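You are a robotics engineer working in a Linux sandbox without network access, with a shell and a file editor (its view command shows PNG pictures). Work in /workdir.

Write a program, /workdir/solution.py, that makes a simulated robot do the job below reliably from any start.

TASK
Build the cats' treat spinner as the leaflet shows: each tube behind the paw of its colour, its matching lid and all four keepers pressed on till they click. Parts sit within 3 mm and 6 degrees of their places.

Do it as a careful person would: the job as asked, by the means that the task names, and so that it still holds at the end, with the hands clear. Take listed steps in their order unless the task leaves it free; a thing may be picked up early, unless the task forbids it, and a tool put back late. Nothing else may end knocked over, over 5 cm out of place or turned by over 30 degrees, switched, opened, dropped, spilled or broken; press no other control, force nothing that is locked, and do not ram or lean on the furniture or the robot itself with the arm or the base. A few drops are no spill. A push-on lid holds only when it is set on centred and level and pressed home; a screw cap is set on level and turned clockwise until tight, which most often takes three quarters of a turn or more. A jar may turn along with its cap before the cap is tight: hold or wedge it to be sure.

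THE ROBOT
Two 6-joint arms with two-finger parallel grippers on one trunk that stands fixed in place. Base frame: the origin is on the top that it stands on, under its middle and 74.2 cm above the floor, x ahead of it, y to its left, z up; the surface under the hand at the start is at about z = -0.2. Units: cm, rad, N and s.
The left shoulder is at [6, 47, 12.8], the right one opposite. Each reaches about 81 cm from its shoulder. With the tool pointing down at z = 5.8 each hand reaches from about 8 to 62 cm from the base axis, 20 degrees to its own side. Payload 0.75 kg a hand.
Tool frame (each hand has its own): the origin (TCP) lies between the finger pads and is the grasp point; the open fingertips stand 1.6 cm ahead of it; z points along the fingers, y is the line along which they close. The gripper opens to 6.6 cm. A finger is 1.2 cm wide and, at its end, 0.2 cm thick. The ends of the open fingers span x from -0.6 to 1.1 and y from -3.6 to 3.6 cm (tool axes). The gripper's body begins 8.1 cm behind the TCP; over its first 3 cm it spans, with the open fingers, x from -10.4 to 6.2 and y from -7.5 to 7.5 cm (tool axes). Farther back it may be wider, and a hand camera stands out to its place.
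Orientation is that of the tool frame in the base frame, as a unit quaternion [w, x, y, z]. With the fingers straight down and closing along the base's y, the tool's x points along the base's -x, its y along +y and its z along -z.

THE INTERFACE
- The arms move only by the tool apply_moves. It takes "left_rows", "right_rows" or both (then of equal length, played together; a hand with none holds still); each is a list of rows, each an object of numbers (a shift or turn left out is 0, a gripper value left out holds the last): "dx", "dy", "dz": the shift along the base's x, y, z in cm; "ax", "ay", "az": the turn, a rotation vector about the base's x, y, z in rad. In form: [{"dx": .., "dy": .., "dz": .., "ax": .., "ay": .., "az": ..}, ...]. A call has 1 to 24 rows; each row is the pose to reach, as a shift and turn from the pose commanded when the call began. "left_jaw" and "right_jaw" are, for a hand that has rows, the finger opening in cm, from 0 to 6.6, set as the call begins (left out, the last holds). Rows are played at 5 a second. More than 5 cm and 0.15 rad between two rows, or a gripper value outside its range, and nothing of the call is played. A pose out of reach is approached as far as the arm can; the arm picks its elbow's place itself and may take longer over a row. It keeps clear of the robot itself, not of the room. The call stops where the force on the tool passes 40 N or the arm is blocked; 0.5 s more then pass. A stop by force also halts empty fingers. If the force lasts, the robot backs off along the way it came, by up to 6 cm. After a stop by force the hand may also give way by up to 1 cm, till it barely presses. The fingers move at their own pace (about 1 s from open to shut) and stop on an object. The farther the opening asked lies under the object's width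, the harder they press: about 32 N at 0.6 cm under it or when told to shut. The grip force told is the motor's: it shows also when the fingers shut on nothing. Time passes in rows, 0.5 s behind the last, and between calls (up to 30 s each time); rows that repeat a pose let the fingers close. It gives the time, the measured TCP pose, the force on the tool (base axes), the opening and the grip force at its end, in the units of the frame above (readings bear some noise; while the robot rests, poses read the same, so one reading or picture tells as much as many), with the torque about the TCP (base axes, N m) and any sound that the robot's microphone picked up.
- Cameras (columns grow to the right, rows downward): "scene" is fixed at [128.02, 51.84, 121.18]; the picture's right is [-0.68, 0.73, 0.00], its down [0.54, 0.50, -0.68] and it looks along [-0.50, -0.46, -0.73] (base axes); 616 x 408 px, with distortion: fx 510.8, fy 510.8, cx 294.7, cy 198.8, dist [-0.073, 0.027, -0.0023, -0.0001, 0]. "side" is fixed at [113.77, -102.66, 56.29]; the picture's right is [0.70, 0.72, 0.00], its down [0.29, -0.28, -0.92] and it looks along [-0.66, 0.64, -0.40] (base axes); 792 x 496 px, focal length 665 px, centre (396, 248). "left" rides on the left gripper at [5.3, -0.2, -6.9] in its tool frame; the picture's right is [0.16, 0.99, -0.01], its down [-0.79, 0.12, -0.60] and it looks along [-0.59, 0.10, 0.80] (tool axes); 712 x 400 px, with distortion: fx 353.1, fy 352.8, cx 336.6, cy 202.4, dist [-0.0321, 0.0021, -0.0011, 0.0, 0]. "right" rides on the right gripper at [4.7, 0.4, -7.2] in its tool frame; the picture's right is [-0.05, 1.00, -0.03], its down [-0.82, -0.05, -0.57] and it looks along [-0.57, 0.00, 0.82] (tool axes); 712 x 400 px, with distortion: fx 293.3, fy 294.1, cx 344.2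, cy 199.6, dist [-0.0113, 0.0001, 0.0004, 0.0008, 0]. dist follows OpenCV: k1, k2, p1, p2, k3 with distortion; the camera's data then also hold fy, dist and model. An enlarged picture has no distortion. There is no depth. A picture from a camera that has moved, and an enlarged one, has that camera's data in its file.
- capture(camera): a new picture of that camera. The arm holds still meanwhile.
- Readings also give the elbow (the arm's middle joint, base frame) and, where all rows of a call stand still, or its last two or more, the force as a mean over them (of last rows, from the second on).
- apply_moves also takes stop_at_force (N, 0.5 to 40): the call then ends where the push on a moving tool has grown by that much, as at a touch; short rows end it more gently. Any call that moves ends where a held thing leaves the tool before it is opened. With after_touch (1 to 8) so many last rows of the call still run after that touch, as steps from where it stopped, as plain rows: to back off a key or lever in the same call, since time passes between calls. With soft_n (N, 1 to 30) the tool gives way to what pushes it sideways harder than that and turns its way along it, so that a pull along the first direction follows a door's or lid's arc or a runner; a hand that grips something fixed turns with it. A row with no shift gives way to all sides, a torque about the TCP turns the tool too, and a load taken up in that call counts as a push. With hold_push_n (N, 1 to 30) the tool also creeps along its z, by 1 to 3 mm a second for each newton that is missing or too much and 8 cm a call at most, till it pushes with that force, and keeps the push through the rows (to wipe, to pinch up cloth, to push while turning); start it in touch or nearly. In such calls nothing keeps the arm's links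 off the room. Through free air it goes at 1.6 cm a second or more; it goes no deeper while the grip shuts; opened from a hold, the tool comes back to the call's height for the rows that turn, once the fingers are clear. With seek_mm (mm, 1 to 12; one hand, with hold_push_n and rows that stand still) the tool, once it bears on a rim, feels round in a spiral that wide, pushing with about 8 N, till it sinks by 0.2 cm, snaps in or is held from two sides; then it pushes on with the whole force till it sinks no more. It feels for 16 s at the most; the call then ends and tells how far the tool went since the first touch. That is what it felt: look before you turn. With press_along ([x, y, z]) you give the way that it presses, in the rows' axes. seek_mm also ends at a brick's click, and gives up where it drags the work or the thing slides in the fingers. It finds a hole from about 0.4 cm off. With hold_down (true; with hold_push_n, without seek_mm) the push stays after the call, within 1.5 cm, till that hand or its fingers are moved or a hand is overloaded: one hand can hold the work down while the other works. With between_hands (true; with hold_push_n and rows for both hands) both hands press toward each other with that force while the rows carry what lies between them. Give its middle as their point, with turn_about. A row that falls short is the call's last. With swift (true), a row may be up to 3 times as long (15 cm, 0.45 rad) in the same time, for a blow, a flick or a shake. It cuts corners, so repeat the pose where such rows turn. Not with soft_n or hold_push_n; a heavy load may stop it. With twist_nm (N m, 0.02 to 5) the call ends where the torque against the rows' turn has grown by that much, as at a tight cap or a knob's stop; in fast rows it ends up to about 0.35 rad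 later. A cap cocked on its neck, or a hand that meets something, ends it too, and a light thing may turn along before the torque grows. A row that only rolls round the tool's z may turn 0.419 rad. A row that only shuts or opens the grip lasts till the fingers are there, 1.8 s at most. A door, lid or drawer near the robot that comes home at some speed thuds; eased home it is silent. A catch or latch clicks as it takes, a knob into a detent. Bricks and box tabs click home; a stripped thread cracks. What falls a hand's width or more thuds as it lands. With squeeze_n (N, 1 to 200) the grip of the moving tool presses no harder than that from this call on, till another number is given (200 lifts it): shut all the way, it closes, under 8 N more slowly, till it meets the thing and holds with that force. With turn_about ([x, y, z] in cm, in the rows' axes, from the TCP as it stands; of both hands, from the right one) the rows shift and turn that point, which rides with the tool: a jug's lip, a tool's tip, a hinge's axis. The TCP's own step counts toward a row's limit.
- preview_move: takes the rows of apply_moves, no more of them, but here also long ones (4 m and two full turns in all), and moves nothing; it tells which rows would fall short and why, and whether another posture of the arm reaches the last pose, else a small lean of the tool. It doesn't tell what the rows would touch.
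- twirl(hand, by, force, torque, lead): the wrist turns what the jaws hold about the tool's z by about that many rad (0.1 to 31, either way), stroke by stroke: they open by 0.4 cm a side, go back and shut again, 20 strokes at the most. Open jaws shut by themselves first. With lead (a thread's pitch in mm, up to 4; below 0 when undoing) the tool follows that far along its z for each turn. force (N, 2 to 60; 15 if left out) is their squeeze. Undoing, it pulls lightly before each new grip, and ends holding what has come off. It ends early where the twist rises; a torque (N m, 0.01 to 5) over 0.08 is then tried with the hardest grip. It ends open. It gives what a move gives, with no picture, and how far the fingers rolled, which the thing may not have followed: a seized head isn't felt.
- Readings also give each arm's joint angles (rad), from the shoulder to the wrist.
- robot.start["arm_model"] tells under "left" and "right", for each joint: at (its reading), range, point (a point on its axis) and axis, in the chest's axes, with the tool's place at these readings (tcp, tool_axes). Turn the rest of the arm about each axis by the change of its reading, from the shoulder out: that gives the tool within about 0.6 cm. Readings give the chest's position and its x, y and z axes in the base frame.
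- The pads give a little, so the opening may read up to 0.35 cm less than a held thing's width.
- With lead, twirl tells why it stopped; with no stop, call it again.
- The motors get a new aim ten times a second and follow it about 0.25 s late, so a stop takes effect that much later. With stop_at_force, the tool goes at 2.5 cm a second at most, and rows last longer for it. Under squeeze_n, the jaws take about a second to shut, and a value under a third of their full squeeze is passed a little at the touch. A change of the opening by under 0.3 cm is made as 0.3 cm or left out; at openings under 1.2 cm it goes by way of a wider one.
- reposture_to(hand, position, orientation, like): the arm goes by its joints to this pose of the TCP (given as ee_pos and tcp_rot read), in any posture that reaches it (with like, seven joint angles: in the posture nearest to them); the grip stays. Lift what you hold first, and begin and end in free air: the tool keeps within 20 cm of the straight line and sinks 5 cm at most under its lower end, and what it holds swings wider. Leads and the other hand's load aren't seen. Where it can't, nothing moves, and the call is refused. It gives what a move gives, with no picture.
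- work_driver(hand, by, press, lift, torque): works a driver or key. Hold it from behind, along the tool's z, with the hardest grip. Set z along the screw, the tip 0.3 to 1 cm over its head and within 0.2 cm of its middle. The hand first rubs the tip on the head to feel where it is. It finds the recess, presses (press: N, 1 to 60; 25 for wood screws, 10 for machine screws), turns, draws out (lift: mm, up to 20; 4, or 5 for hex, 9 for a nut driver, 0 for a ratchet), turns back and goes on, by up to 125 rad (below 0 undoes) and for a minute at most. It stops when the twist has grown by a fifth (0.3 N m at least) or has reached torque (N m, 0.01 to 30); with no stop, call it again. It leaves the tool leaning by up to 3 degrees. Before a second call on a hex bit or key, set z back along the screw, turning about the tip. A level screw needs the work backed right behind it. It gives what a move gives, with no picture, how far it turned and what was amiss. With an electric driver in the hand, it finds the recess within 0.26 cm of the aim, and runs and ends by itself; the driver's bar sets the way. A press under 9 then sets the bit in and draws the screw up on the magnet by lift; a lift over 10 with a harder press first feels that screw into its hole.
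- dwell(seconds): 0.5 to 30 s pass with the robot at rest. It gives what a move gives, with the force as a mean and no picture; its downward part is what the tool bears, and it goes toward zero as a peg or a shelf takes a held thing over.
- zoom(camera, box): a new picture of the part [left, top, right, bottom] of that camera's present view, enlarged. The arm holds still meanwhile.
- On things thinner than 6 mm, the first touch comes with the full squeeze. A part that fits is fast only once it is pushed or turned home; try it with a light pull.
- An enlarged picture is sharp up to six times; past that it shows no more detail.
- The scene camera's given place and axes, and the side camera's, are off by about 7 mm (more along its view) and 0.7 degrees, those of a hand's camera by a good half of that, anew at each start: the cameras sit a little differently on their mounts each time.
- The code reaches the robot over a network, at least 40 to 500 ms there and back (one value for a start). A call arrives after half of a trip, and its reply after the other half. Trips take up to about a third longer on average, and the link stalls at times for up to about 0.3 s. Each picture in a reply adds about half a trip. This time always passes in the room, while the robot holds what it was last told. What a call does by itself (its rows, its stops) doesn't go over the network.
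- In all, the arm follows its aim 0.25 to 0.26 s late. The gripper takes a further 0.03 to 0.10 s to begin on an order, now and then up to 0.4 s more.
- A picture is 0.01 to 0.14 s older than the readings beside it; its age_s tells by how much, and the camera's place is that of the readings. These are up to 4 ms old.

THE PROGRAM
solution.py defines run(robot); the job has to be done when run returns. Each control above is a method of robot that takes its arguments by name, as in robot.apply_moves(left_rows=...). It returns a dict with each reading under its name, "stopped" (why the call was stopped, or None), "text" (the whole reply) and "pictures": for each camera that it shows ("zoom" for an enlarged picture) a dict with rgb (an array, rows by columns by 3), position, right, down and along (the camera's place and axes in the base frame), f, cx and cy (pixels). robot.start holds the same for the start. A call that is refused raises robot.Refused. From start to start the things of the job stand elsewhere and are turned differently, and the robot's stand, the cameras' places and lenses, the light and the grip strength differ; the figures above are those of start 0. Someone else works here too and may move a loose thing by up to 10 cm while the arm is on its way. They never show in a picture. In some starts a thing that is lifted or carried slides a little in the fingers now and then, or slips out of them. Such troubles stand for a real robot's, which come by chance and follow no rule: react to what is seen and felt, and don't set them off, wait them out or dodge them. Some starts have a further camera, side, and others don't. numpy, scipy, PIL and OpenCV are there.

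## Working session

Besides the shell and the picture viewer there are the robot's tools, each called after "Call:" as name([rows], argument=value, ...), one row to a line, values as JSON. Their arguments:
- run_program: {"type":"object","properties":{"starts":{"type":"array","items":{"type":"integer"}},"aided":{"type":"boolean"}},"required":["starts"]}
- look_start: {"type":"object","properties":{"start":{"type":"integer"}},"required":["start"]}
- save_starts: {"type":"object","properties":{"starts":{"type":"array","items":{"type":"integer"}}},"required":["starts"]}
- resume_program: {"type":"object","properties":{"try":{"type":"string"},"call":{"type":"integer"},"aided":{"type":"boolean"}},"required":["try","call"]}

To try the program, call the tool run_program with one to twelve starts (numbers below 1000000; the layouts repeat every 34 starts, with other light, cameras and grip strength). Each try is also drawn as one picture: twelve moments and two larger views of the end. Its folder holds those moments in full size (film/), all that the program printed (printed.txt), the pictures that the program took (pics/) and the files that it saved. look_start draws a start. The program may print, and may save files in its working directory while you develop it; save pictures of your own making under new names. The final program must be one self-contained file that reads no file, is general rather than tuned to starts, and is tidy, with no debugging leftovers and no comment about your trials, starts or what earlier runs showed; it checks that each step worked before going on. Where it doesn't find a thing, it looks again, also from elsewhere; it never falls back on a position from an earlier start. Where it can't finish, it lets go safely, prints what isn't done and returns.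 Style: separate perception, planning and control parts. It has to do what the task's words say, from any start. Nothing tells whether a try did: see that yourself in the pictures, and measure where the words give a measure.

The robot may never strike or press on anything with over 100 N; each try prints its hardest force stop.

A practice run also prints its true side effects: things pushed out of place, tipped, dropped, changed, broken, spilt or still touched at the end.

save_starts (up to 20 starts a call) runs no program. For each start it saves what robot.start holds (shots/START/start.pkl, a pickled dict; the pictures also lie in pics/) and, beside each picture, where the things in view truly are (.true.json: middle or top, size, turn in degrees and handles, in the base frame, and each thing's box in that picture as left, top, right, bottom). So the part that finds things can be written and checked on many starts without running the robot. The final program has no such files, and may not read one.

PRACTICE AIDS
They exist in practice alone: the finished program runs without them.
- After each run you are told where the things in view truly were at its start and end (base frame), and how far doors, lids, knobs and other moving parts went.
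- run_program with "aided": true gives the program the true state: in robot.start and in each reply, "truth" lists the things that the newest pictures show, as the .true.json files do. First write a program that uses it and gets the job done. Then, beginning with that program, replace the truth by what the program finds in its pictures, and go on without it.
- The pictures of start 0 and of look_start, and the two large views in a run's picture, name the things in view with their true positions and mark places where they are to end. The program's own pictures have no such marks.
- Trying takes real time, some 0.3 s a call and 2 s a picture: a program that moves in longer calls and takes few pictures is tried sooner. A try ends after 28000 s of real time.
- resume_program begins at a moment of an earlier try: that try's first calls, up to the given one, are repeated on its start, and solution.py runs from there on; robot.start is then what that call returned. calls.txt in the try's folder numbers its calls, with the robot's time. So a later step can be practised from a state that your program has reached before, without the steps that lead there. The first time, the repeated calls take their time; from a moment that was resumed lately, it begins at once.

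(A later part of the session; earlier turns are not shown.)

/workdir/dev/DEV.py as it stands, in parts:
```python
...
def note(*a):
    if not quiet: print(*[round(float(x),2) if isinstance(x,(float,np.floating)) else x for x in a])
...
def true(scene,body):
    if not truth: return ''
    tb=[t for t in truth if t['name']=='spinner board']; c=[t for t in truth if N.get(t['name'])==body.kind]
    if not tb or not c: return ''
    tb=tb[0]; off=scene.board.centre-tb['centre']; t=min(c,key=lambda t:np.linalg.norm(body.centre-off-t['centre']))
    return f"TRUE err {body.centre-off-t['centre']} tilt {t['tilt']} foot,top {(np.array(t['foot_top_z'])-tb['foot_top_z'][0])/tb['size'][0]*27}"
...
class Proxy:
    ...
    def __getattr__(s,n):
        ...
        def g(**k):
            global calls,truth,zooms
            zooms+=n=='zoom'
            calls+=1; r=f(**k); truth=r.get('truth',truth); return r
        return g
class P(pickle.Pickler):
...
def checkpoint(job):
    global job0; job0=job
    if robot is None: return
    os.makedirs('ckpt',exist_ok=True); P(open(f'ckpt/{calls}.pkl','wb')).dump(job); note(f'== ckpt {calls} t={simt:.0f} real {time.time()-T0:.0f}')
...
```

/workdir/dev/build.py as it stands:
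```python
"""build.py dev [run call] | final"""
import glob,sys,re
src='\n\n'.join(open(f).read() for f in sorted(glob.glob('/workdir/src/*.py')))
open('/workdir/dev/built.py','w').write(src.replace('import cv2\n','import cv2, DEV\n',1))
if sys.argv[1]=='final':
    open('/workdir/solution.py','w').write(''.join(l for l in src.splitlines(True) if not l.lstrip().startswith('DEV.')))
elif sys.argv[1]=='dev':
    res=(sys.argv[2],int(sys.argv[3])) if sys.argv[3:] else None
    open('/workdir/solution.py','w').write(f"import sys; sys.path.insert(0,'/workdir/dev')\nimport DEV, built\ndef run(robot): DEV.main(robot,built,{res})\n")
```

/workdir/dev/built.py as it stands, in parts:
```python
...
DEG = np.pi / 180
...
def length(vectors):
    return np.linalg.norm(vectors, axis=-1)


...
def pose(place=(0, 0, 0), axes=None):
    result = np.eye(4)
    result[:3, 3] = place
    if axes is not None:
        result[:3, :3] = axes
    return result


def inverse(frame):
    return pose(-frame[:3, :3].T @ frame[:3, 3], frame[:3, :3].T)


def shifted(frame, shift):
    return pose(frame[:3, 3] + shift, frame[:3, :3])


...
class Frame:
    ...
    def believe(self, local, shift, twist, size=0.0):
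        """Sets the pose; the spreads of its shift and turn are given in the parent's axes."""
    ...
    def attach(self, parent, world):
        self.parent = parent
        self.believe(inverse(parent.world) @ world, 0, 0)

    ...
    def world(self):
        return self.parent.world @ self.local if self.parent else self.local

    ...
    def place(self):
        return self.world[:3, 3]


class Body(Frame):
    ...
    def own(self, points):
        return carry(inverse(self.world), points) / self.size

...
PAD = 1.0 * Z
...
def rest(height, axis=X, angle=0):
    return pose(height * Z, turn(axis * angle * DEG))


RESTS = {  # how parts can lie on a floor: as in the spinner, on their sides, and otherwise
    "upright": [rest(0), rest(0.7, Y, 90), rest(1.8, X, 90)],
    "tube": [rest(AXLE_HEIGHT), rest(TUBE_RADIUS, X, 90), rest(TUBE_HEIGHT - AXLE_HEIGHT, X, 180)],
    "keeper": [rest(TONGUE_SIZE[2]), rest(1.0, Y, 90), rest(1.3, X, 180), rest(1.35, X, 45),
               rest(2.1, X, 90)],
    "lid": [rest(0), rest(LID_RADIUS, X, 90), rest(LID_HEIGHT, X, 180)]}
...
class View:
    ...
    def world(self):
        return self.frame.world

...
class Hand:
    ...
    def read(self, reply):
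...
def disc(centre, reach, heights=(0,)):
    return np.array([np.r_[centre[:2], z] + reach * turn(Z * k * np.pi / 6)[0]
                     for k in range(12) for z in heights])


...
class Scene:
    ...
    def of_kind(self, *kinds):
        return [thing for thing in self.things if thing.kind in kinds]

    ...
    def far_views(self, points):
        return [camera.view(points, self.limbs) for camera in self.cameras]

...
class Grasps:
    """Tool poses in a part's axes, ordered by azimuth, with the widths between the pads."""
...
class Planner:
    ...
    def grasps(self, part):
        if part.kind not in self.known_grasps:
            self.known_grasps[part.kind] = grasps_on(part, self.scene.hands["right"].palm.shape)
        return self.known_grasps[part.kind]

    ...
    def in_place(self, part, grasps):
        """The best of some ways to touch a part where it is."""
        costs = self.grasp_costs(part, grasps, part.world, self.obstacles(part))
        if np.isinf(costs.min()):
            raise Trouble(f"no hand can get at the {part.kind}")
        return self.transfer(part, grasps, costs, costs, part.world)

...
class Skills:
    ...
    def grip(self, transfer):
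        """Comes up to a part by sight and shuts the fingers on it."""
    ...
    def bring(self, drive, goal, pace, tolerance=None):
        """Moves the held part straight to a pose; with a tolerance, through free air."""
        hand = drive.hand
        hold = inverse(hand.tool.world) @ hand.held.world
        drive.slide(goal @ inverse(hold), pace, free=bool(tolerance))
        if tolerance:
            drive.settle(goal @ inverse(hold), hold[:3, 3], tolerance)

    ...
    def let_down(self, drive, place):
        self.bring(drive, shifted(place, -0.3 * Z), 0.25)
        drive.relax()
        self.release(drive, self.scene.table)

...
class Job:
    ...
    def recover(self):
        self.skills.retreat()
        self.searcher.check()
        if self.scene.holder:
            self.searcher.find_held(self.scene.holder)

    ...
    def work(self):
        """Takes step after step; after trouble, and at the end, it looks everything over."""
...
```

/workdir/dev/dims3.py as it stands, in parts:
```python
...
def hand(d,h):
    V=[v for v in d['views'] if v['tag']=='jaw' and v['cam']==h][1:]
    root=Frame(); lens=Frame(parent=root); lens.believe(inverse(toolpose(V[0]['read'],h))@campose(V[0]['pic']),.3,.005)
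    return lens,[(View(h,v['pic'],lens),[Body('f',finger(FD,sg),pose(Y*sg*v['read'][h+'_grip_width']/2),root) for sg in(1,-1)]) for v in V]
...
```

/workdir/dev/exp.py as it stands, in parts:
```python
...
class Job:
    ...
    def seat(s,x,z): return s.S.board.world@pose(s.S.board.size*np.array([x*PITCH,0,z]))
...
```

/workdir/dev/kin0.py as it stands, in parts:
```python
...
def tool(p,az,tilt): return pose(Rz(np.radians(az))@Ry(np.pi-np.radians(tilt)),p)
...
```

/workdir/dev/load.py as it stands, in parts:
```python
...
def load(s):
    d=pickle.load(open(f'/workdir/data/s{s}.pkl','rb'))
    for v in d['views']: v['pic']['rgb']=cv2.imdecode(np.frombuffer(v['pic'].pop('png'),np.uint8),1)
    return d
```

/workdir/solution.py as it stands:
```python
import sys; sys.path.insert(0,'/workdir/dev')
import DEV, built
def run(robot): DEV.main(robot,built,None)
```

Call:
run_program(starts=[3425,3426,3427,3428,3431,3433,3454], aided=true)

```text
start 3425: the program ran to its end; ended at 1072 s after 697 calls; force stops 0; side effects: none; picture: runs/038_start3425/film.png
truly, at the start (base frame, cm): spinner board middle [53.7, -12.8, 0.9], turned -151.0 degrees; slotted upright middle [50.8, -52.6, 6.6], turned -94.0 degrees; slotted upright middle [51.2, -48.5, 6.6], turned -86.0 degrees; slotted upright middle [50.7, -42.1, 6.6], turned -86.0 degrees; slotted upright middle [50.4, -33.6, 6.6], turned -85.0 degrees; treat tube middle [47.4, 20.1, 5.1], turned 169.0 degrees; treat tube middle [49.6, 32.2, 5.1], turned 45.0 degrees; treat tube middle [46.0, 10.7, 5.1], turned 14.0 degrees; black keeper middle [63.2, -54.0, 1.6], turned 94.0 degrees; black keeper middle [62.7, -47.6, 1.6], turned 94.0 degrees; black keeper middle [62.2, -41.2, 1.6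], turned 94.0 degrees; black keeper middle [60.8, -32.7, 1.6], turned -109.0 degrees; tube lid middle [61.5, 26.4, 0.8], turned -132.0 degrees; tube lid middle [55.1, 13.0, 0.8], turned -127.0 degrees; tube lid middle [58.2, 20.7, 0.8], turned -178.0 degrees; green shorts middle [32.0, -74.4, 3.3], its own corners (two of the hem, then the upper outer ends) [[28.2, -79.4, 0.1], [39.1, -76.9, 0.1], [40.9, -79.2, 2.6], [28.1, -83.6, 0.4]], the middle of its top edge [40.6, -74.9, 4.5], 19% lying open
truly, at the end (base frame, cm): spinner board middle [38.5, -6.6, 0.9], turned -94.0 degrees; slotted upright middle [39.1, 3.9, 6.9], turned -94.0 degrees; slotted upright middle [38.7, -3.1, 6.9], turned -94.0 degrees; slotted upright middle [38.3, -10.1, 6.9], turned -94.0 degrees; slotted upright middle [37.8, -17.1, 6.9], turned -94.0 degrees; treat tube middle [39.0, 0.4, 9.4], turned 87.0 degrees; treat tube middle [38.5, -6.7, 9.4], turned -94.0 degrees; treat tube middle [38.1, -13.6, 9.4], turned 86.0 degrees; black keeper middle [38.7, -3.1, 13.3], turned -93.0 degrees; black keeper middle [37.8, -17.1, 13.3], turned 86.0 degrees; black keeper middle [38.3, -10.1, 13.3], turned 87.0 degrees; black keeper middle [39.1, 3.9, 13.3], turned -93.0 degrees; tube lid middle [39.0, 0.4, 14.1], turned 178.0 degrees; tube lid middle [38.5, -6.7, 14.1], turned 174.0 degrees; tube lid middle [38.1, -13.6, 14.1], turned 88.0 degrees; green shorts middle [32.0, -74.4, 3.3], its own corners (two of the hem, then the upper outer ends) [[28.2, -79.4, 0.1], [39.1, -76.9, 0.1], [40.9, -79.2, 2.6], [28.1, -83.6, 0.4]], the middle of its top edge [40.6, -74.9, 4.5], 19% lying open

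start 3426: the program ran to its end; ended at 864 s after 763 calls; force stops 0; side effects: none; picture: runs/038_start3426/film.png
truly, at the start (base frame, cm): spinner board middle [53.9, -10.3, 0.4], turned 95.0 degrees; slotted upright middle [48.0, -51.9, 6.1], turned -96.0 degrees; slotted upright middle [48.7, -45.5, 6.1], turned -96.0 degrees; slotted upright middle [48.4, -36.7, 6.1], turned -104.0 degrees; slotted upright middle [50.1, -32.7, 6.1], turned -96.0 degrees; treat tube middle [49.9, 21.2, 4.6], turned -147.0 degrees; treat tube middle [50.4, 31.0, 4.6], turned -37.0 degrees; treat tube middle [50.1, 13.3, 4.6], turned 81.0 degrees; black keeper middle [59.5, -53.2, 1.1], turned 84.0 degrees; black keeper middle [59.5, -44.5, 1.1], turned -104.0 degrees; black keeper middle [60.9, -40.4, 1.1], turned -96.0 degrees; black keeper middle [61.6, -34.0, 1.1], turned -96.0 degrees; tube lid middle [60.2, 29.6, 0.3], turned 1.0 degrees; tube lid middle [61.6, 14.5, 0.3], turned 82.0 degrees; tube lid middle [61.5, 20.4, 0.3], turned 61.0 degrees; treat spinner leaflet middle [22.5, -16.3, 11.5], turned 108.0 degrees
truly, at the end (base frame, cm): spinner board middle [37.8, -5.4, 0.4], turned 109.0 degrees; slotted upright middle [34.4, 4.6, 6.4], turned -71.0 degrees; slotted upright middle [36.7, -2.1, 6.4], turned -71.0 degrees; slotted upright middle [38.9, -8.8, 6.4], turned -71.0 degrees; slotted upright middle [41.2, -15.4, 6.4], turned -71.0 degrees; treat tube middle [40.1, -12.1, 8.9], turned 109.0 degrees; treat tube middle [37.8, -5.4, 8.9], turned -72.0 degrees; treat tube middle [35.6, 1.2, 8.9], turned 109.0 degrees; black keeper middle [41.2, -15.4, 12.8], turned 109.0 degrees; black keeper middle [34.4, 4.6, 12.8],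 turned -71.0 degrees; black keeper middle [38.9, -8.8, 12.8], turned -72.0 degrees; black keeper middle [36.7, -2.1, 12.8], turned -72.0 degrees; tube lid middle [40.1, -12.1, 13.6], turned -71.0 degrees; tube lid middle [37.8, -5.4, 13.6], turned 54.0 degrees; tube lid middle [35.6, 1.2, 13.6], turned -14.0 degrees; green shorts middle [31.4, -71.2, 2.7], its own corners (two of the hem, then the upper outer ends) [[27.5, -76.2, -0.4], [38.4, -73.9, -0.4], [40.2, -76.1, 2.0], [27.4, -80.3, -0.1]], the middle of its top edge [39.9, -71.9, 4.0], 19% lying open

start 3427: the program ran to its end; ended at 900 s after 778 calls; force stops 0; side effects: none; picture: runs/038_start3427/film.png
truly, at the start (base frame, cm): spinner board middle [54.1, -2.0, 0.8], turned 1.0 degrees; slotted upright middle [48.6, -46.4, 6.8], turned -91.0 degrees; slotted upright middle [48.8, -39.7, 6.8], turned -91.0 degrees; slotted upright middle [48.9, -33.0, 6.8], turned -91.0 degrees; slotted upright middle [49.0, -26.3, 6.8], turned -91.0 degrees; treat tube middle [52.0, 40.1, 5.2], turned 169.0 degrees; treat tube middle [55.1, 33.5, 5.2], turned -139.0 degrees; treat tube middle [53.6, 22.5, 5.2], turned 93.0 degrees; black keeper middle [60.7, -46.7, 1.6], turned 89.0 degrees; black keeper middle [59.9, -37.8, 1.5], turned -94.0 degrees; black keeper middle [60.9, -33.3, 1.6], turned 89.0 degrees; black keeper middle [61.1, -26.5, 1.6], turned 89.0 degrees; tube lid middle [63.4, 36.3, 0.7], turned -52.0 degrees; tube lid middle [65.3, 29.9, 0.7], turned 27.0 degrees; tube lid middle [64.9, 23.5, 0.7], turned -75.0 degrees; green shorts middle [29.4, -64.6, 3.1], its own corners (two of the hem, then the upper outer ends) [[25.3, -69.3, 0.0], [36.3, -67.6, 0.0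], [37.9, -70.0, 2.4], [24.9, -73.6, 0.3]], the middle of its top edge [37.9, -65.7, 4.4], 19% lying open
truly, at the end (base frame, cm): spinner board middle [42.8, -2.7, 0.8], turned -71.0 degrees; slotted upright middle [46.5, -13.1, 7.1], turned -71.0 degrees; slotted upright middle [44.0, -6.2, 7.1], turned -71.0 degrees; slotted upright middle [41.6, 0.8, 7.1], turned -71.0 degrees; slotted upright middle [39.2, 7.7, 7.1], turned -71.0 degrees; treat tube middle [40.4, 4.2, 9.7], turned 109.0 degrees; treat tube middle [42.8, -2.8, 9.7], turned 109.0 degrees; treat tube middle [45.3, -9.6, 9.7], turned 110.0 degrees; black keeper middle [39.2, 7.7, 13.8], turned 110.0 degrees; black keeper middle [46.5, -13.1, 13.8], turned -71.0 degrees; black keeper middle [44.0, -6.2, 13.8], turned 109.0 degrees; black keeper middle [41.6, 0.8, 13.8], turned 109.0 degrees; tube lid middle [40.4, 4.2, 14.6], turned -91.0 degrees; tube lid middle [42.8, -2.8, 14.6], turned 3.0 degrees; tube lid middle [45.3, -9.6, 14.6], turned -72.0 degrees; green shorts middle [29.4, -64.6, 3.1], its own corners (two of the hem, then the upper outer ends) [[25.3, -69.3, 0.0], [36.3, -67.6, 0.0], [37.9, -70.0, 2.4], [24.9, -73.6, 0.3]], the middle of its top edge [37.9, -65.7, 4.4], 19% lying open

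start 3428: the program ran to its end; ended at 1010 s after 842 calls; force stops 0; side effects: none; picture: runs/038_start3428/film.png
truly, at the start (base frame, cm): spinner board middle [49.0, -9.3, 0.4], turned 89.0 degrees; slotted upright middle [43.7, -52.1, 6.5], turned -91.0 degrees; slotted upright middle [43.9, -45.3, 6.5], turned -91.0 degrees; slotted upright middle [44.0, -38.5, 6.5], turned -91.0 degrees; slotted upright middle [43.6, -28.9, 6.5], turned -81.0 degrees; treat tube middle [46.0, 13.4, 4.8], turned -10.0 degrees; treat tube middle [47.5, 22.7, 4.8], turned 0.0 degrees; treat tube middle [48.3, 30.1, 4.8], turned 118.0 degrees; black keeper middle [54.5, -54.7, 1.1], turned -68.0 degrees; black keeper middle [56.2, -45.5, 1.2], turned 89.0 degrees; black keeper middle [58.1, -38.7, 1.1], turned 5.0 degrees; black keeper middle [56.5, -31.9, 1.2], turned 89.0 degrees; tube lid middle [59.7, 29.6, 0.2], turned 89.0 degrees; tube lid middle [58.1, 19.5, 0.2], turned 128.0 degrees; tube lid middle [56.8, 13.5, 0.2], turned -136.0 degrees; treat spinner leaflet middle [18.8, -1.5, 11.6], turned 87.0 degrees
truly, at the end (base frame, cm): spinner board middle [38.1, -10.0, 0.4], turned 88.0 degrees; slotted upright middle [38.2, -6.3, 6.8], turned -92.0 degrees; slotted upright middle [38.0, -13.8, 6.8], turned -92.0 degrees; slotted upright middle [37.7, -21.2, 6.8], turned -92.0 degrees; slotted upright middle [38.5, 1.1, 6.8], turned 88.0 degrees; treat tube middle [37.9, -17.4, 9.5], turned 88.0 degrees; treat tube middle [38.1, -10.1, 9.5], turned -92.0 degrees; treat tube middle [38.4, -2.6, 9.5], turned 87.0 degrees; black keeper middle [37.7, -21.2, 13.6], turned 88.0 degrees; black keeper middle [38.0, -13.8, 13.6], turned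 88.0 degrees; black keeper middle [38.5, 1.1, 13.6], turned 89.0 degrees; black keeper middle [38.2, -6.3, 13.6], turned 88.0 degrees; tube lid middle [37.9, -17.4, 14.5], turned 11.0 degrees; tube lid middle [38.1, -10.1, 14.5], turned 67.0 degrees; tube lid middle [38.4, -2.6, 14.5], turned -168.0 degrees; green shorts middle [26.8, -70.9, 2.6], its own corners (two of the hem, then the upper outer ends) [[22.8, -75.8, -0.5], [33.8, -73.9, -0.5], [35.4, -76.2, 2.0], [22.5, -80.0, -0.1]], the middle of its top edge [35.3, -71.9, 3.9], 19% lying open

start 3431: the program ran to its end; ended at 2360 s after 1875 calls; force stops 0; side effects: none; picture: runs/038_start3431/film.png
truly, at the start (base frame, cm): spinner board middle [54.2, -10.3, 1.1], turned 147.0 degrees; slotted upright middle [46.4, -51.1, 6.7], turned -92.0 degrees; slotted upright middle [46.7, -44.8, 6.7], turned -92.0 degrees; slotted upright middle [46.7, -40.9, 6.7], turned -84.0 degrees; slotted upright middle [47.2, -32.3, 6.7], turned -92.0 degrees; treat tube middle [52.2, 23.0, 5.3], turned 82.0 degrees; treat tube middle [48.1, 14.7, 5.3], turned -102.0 degrees; treat tube middle [48.8, 33.1, 5.3], turned -31.0 degrees; black keeper middle [57.6, -51.5, 1.9], turned -2.0 degrees; black keeper middle [57.9, -45.3, 1.9], turned -92.0 degrees; black keeper middle [56.7, -40.7, 1.8], turned -124.0 degrees; black keeper middle [58.4, -32.8, 1.9], turned 88.0 degrees; tube lid middle [59.7, 21.4, 1.0], turned -94.0 degrees; tube lid middle [58.6, 15.3, 1.0], turned 88.0 degrees; tube lid middle [60.0, 28.8, 1.0], turned -16.0 degrees; treat spinner leaflet middle [22.0, -1.2, 12.3], turned 94.0 degrees
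truly, at the end (base frame, cm): spinner board middle [21.9, -18.9, 1.1], turned 53.0 degrees; slotted upright middle [19.9, -21.7, 7.0], turned -127.0 degrees; slotted upright middle [24.0, -16.2, 7.0], turned -127.0 degrees; slotted upright middle [28.0, -10.7, 7.0], turned 53.0 degrees; slotted upright middle [15.8, -27.2, 7.0], turned -127.0 degrees; treat tube middle [19.1, -25.3, 7.3], turned 110.0 degrees; treat tube middle [18.7, -15.9, 7.3], turned -141.0 degrees; treat tube middle [26.0, -13.4, 9.4], turned -126.0 degrees; black keeper middle [40.5, -13.3, 3.7], turned 89.0 degrees; black keeper middle [40.5, -17.3, 3.8], turned 33.0 degrees; black keeper middle [57.3, -37.8, 0.9], turned 52.0 degrees; black keeper middle [30.3, -24.4, 4.1], turned -144.0 degrees; tube lid middle [59.7, 21.5, 1.0], turned -94.0 degrees; tube lid middle [58.6, 15.4, 1.0], turned 88.0 degrees; tube lid middle [60.0, 28.9, 1.0], turned -16.0 degrees; green shorts middle [29.6, -71.7, 3.5], its own corners (two of the hem, then the upper outer ends) [[25.6, -76.6, 0.4], [36.6, -74.7, 0.4], [38.3, -77.0, 2.8], [25.3, -80.8, 0.7]], the middle of its top edge [38.2, -72.7, 4.8], 20% lying open

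start 3433: the program ran to its end; ended at 2361 s after 2360 calls; force stops 0; side effects: none; picture: runs/038_start3433/film.png
truly, at the start (base frame, cm): spinner board middle [46.8, 2.7, 0.6], turned 3.0 degrees; slotted upright middle [43.7, -41.8, 6.5], turned 81.0 degrees; slotted upright middle [45.7, -32.8, 6.5], turned -98.0 degrees; slotted upright middle [45.4, -28.5, 6.5], turned -97.0 degrees; slotted upright middle [46.2, -21.8, 6.5], turned -97.0 degrees; treat tube middle [42.8, 20.6, 5.0], turned 5.0 degrees; treat tube middle [42.5, 35.5, 5.0], turned -64.0 degrees; treat tube middle [46.7, 28.0, 5.0], turned -40.0 degrees; black keeper middle [55.7, -43.3, 1.3], turned -7.0 degrees; black keeper middle [56.5, -36.6, 1.3], turned -7.0 degrees; black keeper middle [58.9, -27.9, 1.3], turned 100.0 degrees; black keeper middle [58.1, -23.3, 1.3], turned 83.0 degrees; tube lid middle [54.0, 27.0, 0.4], turned -157.0 degrees; tube lid middle [53.1, 36.7, 0.4], turned -28.0 degrees; tube lid middle [56.4, 19.1, 0.4], turned 68.0 degrees; green shorts middle [29.4, -64.8, 2.8], its own corners (two of the hem, then the upper outer ends) [[25.7, -69.9, -0.3], [36.6, -67.3, -0.3], [38.4, -69.5, 2.2], [25.7, -73.8, -0.1]], the middle of its top edge [38.0, -65.2, 4.1], 19% lying open
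truly, at the end (base frame, cm): spinner board middle [44.7, -5.5, 0.6], turned -3.0 degrees; slotted upright middle [48.4, -5.7, 6.8], turned -3.0 degrees; slotted upright middle [41.0, -5.3, 6.8], turned 177.0 degrees; slotted upright middle [33.7, -4.9, 6.8], turned 177.0 degrees; slotted upright middle [55.7, -6.1, 6.8], turned -3.0 degrees; treat tube middle [37.4, -5.1, 9.5], turned -4.0 degrees; treat tube middle [44.8, -5.5, 9.5], turned -3.0 degrees; treat tube middle [52.0, -5.9, 9.5], turned -4.0 degrees; black keeper middle [55.6, -47.5, 1.7], turned -3.0 degrees; black keeper middle [55.9, -40.9, 2.3], turned -3.0 degrees; black keeper middle [48.4, -5.7, 13.5], turned -4.0 degrees; black keeper middle [55.6, -6.1, 13.5], turned -3.0 degrees; tube lid middle [54.1, 27.0, 0.4], turned -157.0 degrees; tube lid middle [53.1, 36.7, 0.4], turned -28.0 degrees; tube lid middle [56.4, 19.1, 0.4], turned 68.0 degrees; green shorts middle [29.4, -64.8, 2.8], its own corners (two of the hem, then the upper outer ends) [[25.7, -69.9, -0.3], [36.6, -67.3, -0.3], [38.4, -69.5, 2.2], [25.7, -73.8, -0.1]], the middle of its top edge [38.0, -65.2, 4.1], 19% lying open

start 3454: the program ran to its end; ended at 9545 s after 4643 calls; force stops 1, the hardest at 42 N; side effects: none; picture: runs/038_start3454/film.png
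truly, at the start (base frame, cm): spinner board middle [49.1, -4.3, 0.9], turned 4.0 degrees; slotted upright middle [46.0, -46.6, 6.7], turned -93.0 degrees; slotted upright middle [45.2, -42.9, 6.7], turned -90.0 degrees; slotted upright middle [45.1, -36.4, 6.7], turned -91.0 degrees; slotted upright middle [43.6, -27.8, 6.7], turned -92.0 degrees; treat tube middle [40.5, 22.5, 5.2], turned -8.0 degrees; treat tube middle [40.8, 12.1, 5.2], turned -13.0 degrees; treat tube middle [42.8, 29.4, 5.2], turned -52.0 degrees; black keeper middle [56.9, -49.4, 1.7], turned 90.0 degrees; black keeper middle [55.1, -45.2, 1.6], turned 76.0 degrees; black keeper middle [56.8, -36.3, 1.7], turned -180.0 degrees; black keeper middle [56.8, -27.6, 1.6], turned 74.0 degrees; tube lid middle [50.2, 13.4, 0.8], turned 108.0 degrees; tube lid middle [50.6, 23.7, 0.8], turned 2.0 degrees; tube lid middle [51.0, 30.5, 0.8], turned -9.0 degrees; treat spinner leaflet middle [17.3, -8.9, 12.0], turned 93.0 degrees
truly, at the end (base frame, cm): spinner board middle [31.4, -8.8, 0.9], turned -94.0 degrees; slotted upright middle [32.1, 1.9, 7.0], turned -93.0 degrees; slotted upright middle [31.6, -5.3, 7.0], turned -94.0 degrees; slotted upright middle [30.8, -9.9, 2.9], turned -98.0 degrees; slotted upright middle [30.7, -19.5, 7.0], turned 86.0 degrees; treat tube middle [52.2, -12.6, 3.8], turned -97.0 degrees; treat tube middle [26.7, -10.9, 5.6], turned 150.0 degrees; treat tube middle [57.8, -33.0, 4.7], turned -45.0 degrees; black keeper middle [30.7, -19.5, 13.5], turned -94.0 degrees; black keeper middle [67.4, -17.6, 1.1], turned 178.0 degrees; black keeper middle [52.2, 1.2, 1.8], turned -93.0 degrees; black keeper middle [24.3, -10.3, 2.9], turned -88.0 degrees; tube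 lid middle [50.7, 15.2, 0.8], turned 107.0 degrees; tube lid middle [51.3, 25.5, 0.8], turned 1.0 degrees; tube lid middle [51.9, 32.2, 0.8], turned -10.0 degrees; green shorts middle [27.6, -72.4, 3.2], its own corners (two of the hem, then the upper outer ends) [[23.9, -77.4, 0.1], [34.8, -74.9, 0.1], [36.6, -77.1, 2.5], [23.8, -81.3, 0.3]], the middle of its top edge [36.2, -72.8, 4.5], 19% lying open
```

```bash
cd /workdir; dev/sum; sort -k2 -n /tmp/mem.txt | tail -1
```

```text
038_start3425 s=1.0 bR0 bR12 uR42 uR24 uR0 uR0 tL24 tL33 tL50 kR33!W59p14 kR24p14 kR0p18 kR12!W80p18 lL24p14 lL33p9 lL42!W102p14 END calls 697 real 1756 cpu 161 MB 592
038_start3426 s=1.0 bR24!W3 
   [c43 l3] Trouble: the board is not seen where it should be.
   [c52 l3] follow board [-6.62 -.37 . -. . -.01] .76
   bR0 uR24 uR24 uR24!B26 uR0 tL12!W37 tL24!W44 tL42 kR33p14 kR24p14 kR12p14 kR0p14 lL24!W88p18 lL33p9 lL42!B106p14 END calls 763 real 1554 cpu 161 MB 668
038_start3427 
   [c0 l0] WEED upright [48.47 -39.73 .17] .4 10.9
   s=1.04 bL24 bL0 bL0 uR0 uR12 uR33 uR50!B37 tL42!W46 tL33 tL12 kR24p18 kR33p18 kR42p14 kR50p18 lL42!W95p9 lL33p14 lL12p9 END calls 778 real 1614 cpu 163 MB 600
038_start3428 s=1.06 bR12 lL12> lR12 uR24 uR0 uR0 uR0 tL24 tL42 tL42> tR33 kR24p14 kR12p18 kR0p14 kR0p18 lL24p14 lL33p9 lR12p14 END calls 842 real 1770 cpu 189 MB 563
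038_start3431 s=.98 bR12 
   [c44 l2] Trouble: the board is not seen where it should be.
   [c49 l2] follow board [6.11 6.92 -. -. . .03] .82
   bR33 bR0 uR0 uR0 uR12 uR33!B35 tL42 tL33 tL24 kR0!W62!W63 
   [c439 l63] Trouble: the board is not seen where it should be.
   [c444 l63] follow board [-6.35 -5.64 . . . 3.1] .19
   [c444 l63] follow tray [-13.98 -.84 . . . .08] .11
   [c444 l63] GONE upright [33.55 -14.58 .33] .02
   [c444 l63] GONE upright [32.94 -21.52 .34] .05
   [c444 l63] GONE upright [34.79 -.93 .38] .11
   [c444 l63] GONE upright [34.22 -7.83 .37] .02
   [c444 l63] GONE keeper [58.01 -32.7 1.78] .0
   [c444 l63] GONE keeper [56.25 -40.64 1.72] .0
   [c444 l63] GONE keeper [57.46 -45.28 1.84] .0
   [c444 l63] GONE tube [34.44 -4.36 10.78] .01
   [c444 l63] GONE tube [33.87 -11.21 10.75] .03
   [c444 l63] GONE tube [33.18 -18.03 10.73] .06
   [c444 l63] held .45 [-.11 .23 -.72 .11 -.74 -.17]
   [c460 l63] Trouble: no hand can bring the keeper to its place.
   [c460 l63] follow board [-1.87 1.19 . . -. -.22] .25
   [c460 l63] follow tray [-5.83 -.16 . . . -.04] .15
   [c460 l63] held .57 [-.16 .01 .12 .05 .93 .03]
   [c476 l63] Trouble: no hand can bring the keeper to its place.
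   ..... ] Trouble: no hand can bring the keeper to its place.
   [c1852 l63] follow board [. . . . . .] .39
   [c1852 l63] follow tray [. . . . . .] .13
   [c1852 l63] held .74 [-. . -. . . -.]
   <1869:6.06 heard: thud, thud> -i -i -i -i -t -t -t -i -i -i -i -l -l -l END calls 1875 real 9021 cpu 737 MB 569
038_start3433 s=1.03 bR12 uR42 uR24 uR24 uR0 tL50 tL42 tL24 kR42p14 kR33 
   [c428 l64] Trouble: the keeper sticks in its holder.
   kR33 
   [c461 l68] Trouble: the keeper sticks in its holder.
   kR33 
   [c494 l72] Trouble: the keeper sticks in its holder.
   kR33 
   [c528 l76] Trouble: the keeper sticks in its holder.
   kR33 
   [c560 l80] Trouble: the keeper sticks in its holder.
   kR24 
   [c593 l84] Trouble: the keeper sticks in its holder.
   kR33 
   [c627 l88] Trouble: the keeper sticks in its holder.
   kR33p18 kR24 
   [c707 l99] Trouble: the keeper sticks in its holder.
   kR24 
   [c743 l103] Trouble: the keeper sticks in its holder.
   kR12 
   [c779 l107] Trouble: the keeper sticks in its holder.
   kR33!W108 
   [c812 l111] Trouble: the keeper sticks in its holder.
   kR12 
   [c845 l115] Trouble: the keeper sticks in its holder.
   kR33 
   [c879 l119] Trouble: the keeper sticks in its holder.
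   kR24 
   [c911 l123] Trouble: the keeper sticks in its holder.
   kR24 
   [c947 l127] Trouble: the keeper sticks in its holder.
   kR33 
   [c980 l131] Trouble: the keeper sticks in its holder.
   kR12 
   [c1016 l135] Trouble: the keeper sticks in its holder.
   kR24 
   [c1050 l1 ..... ] Trouble: the keeper sticks in its holder.
   kR24 
   [c2256 l279] Trouble: the keeper sticks in its holder.
   kR0 
   [c2290 l283] Trouble: the keeper sticks in its holder.
   kR0 
   [c2323 l287] Trouble: the keeper sticks in its holder.
   -i -i -l -l -l END calls 2360 real 3632 cpu 303 MB 636
038_start3454 
   [c0 l0] WEED upright [48.9 -42.95 .26] .02 71.48
   s=1.01 bR24 bR0 uR0 uR0 uR0 uR24 tL42 tL33 tL12 kR0 
   [c382 l60] Trouble: the keeper sticks in its holder.
   kR12 
   [c417 l64] Trouble: the keeper sticks in its holder.
   kR12p18 kR0 
   [c495 l75] Trouble: the keeper sticks in its holder.
   kR0!W78p14 kR12!W85!W86 
   [c590 l91] Trouble: the keeper cannot be lined up with its seat.
   [c664 l91] follow board [. . . . . .] .49
   [c664 l91] follow tray [-14.58 -4.55 . -. . 1.62] .15
   [c664 l91] GONE keeper [38.32 -17.48 13.66] .03
   [c664 l91] GONE keeper [55.43 -44.1 1.8] .0
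   [c664 l91] GONE keeper [36.83 -10.51 13.68] .01
   [c664 l91] GONE tube [34.45 -.25 11.28] .09
   [c664 l91] GONE tube [36.13 -7.15 11.26] .11
   [c664 l91] held .58 [-. .02 -.07 .01 .04 .01]
  !W92 <708:4.23 stops so far: 1, the hardest at 42 N | stopped in row 15 (right h> 
   [c680 l93] Trouble: the right arm did not get to the end of its way.
   [c708 l93] follow board [-4.17 -.35 . . -. 2.88] .34
   [c708 l93] follow tray [-3.29 -.34 -. -. -. -.04] .15
   [c708 l93] GONE tube [32.37 -1.04 11.25] .06
   [c708 l93] held .64 [.1 .03 .5 -.09 .05 -.01]
  !W94!W95 
   [c758 l96] FOUND keeper [ ..... he upright to its place.
   [c4629 l319] follow tray [. . . . . .] .13
   [c4629 l319] GONE upright [40.11 -4.54 2.56] .39
   [c4629 l319] GONE keeper [49.43 -51.9 2.73] .0
   [c4629 l319] GONE keeper [48.31 -53.79 .92] .0
   -i -t -t -t -i -i -i -i -l -l -l END calls 4643 real 13565 cpu 4165 MB 671
19:16:22 3503
```

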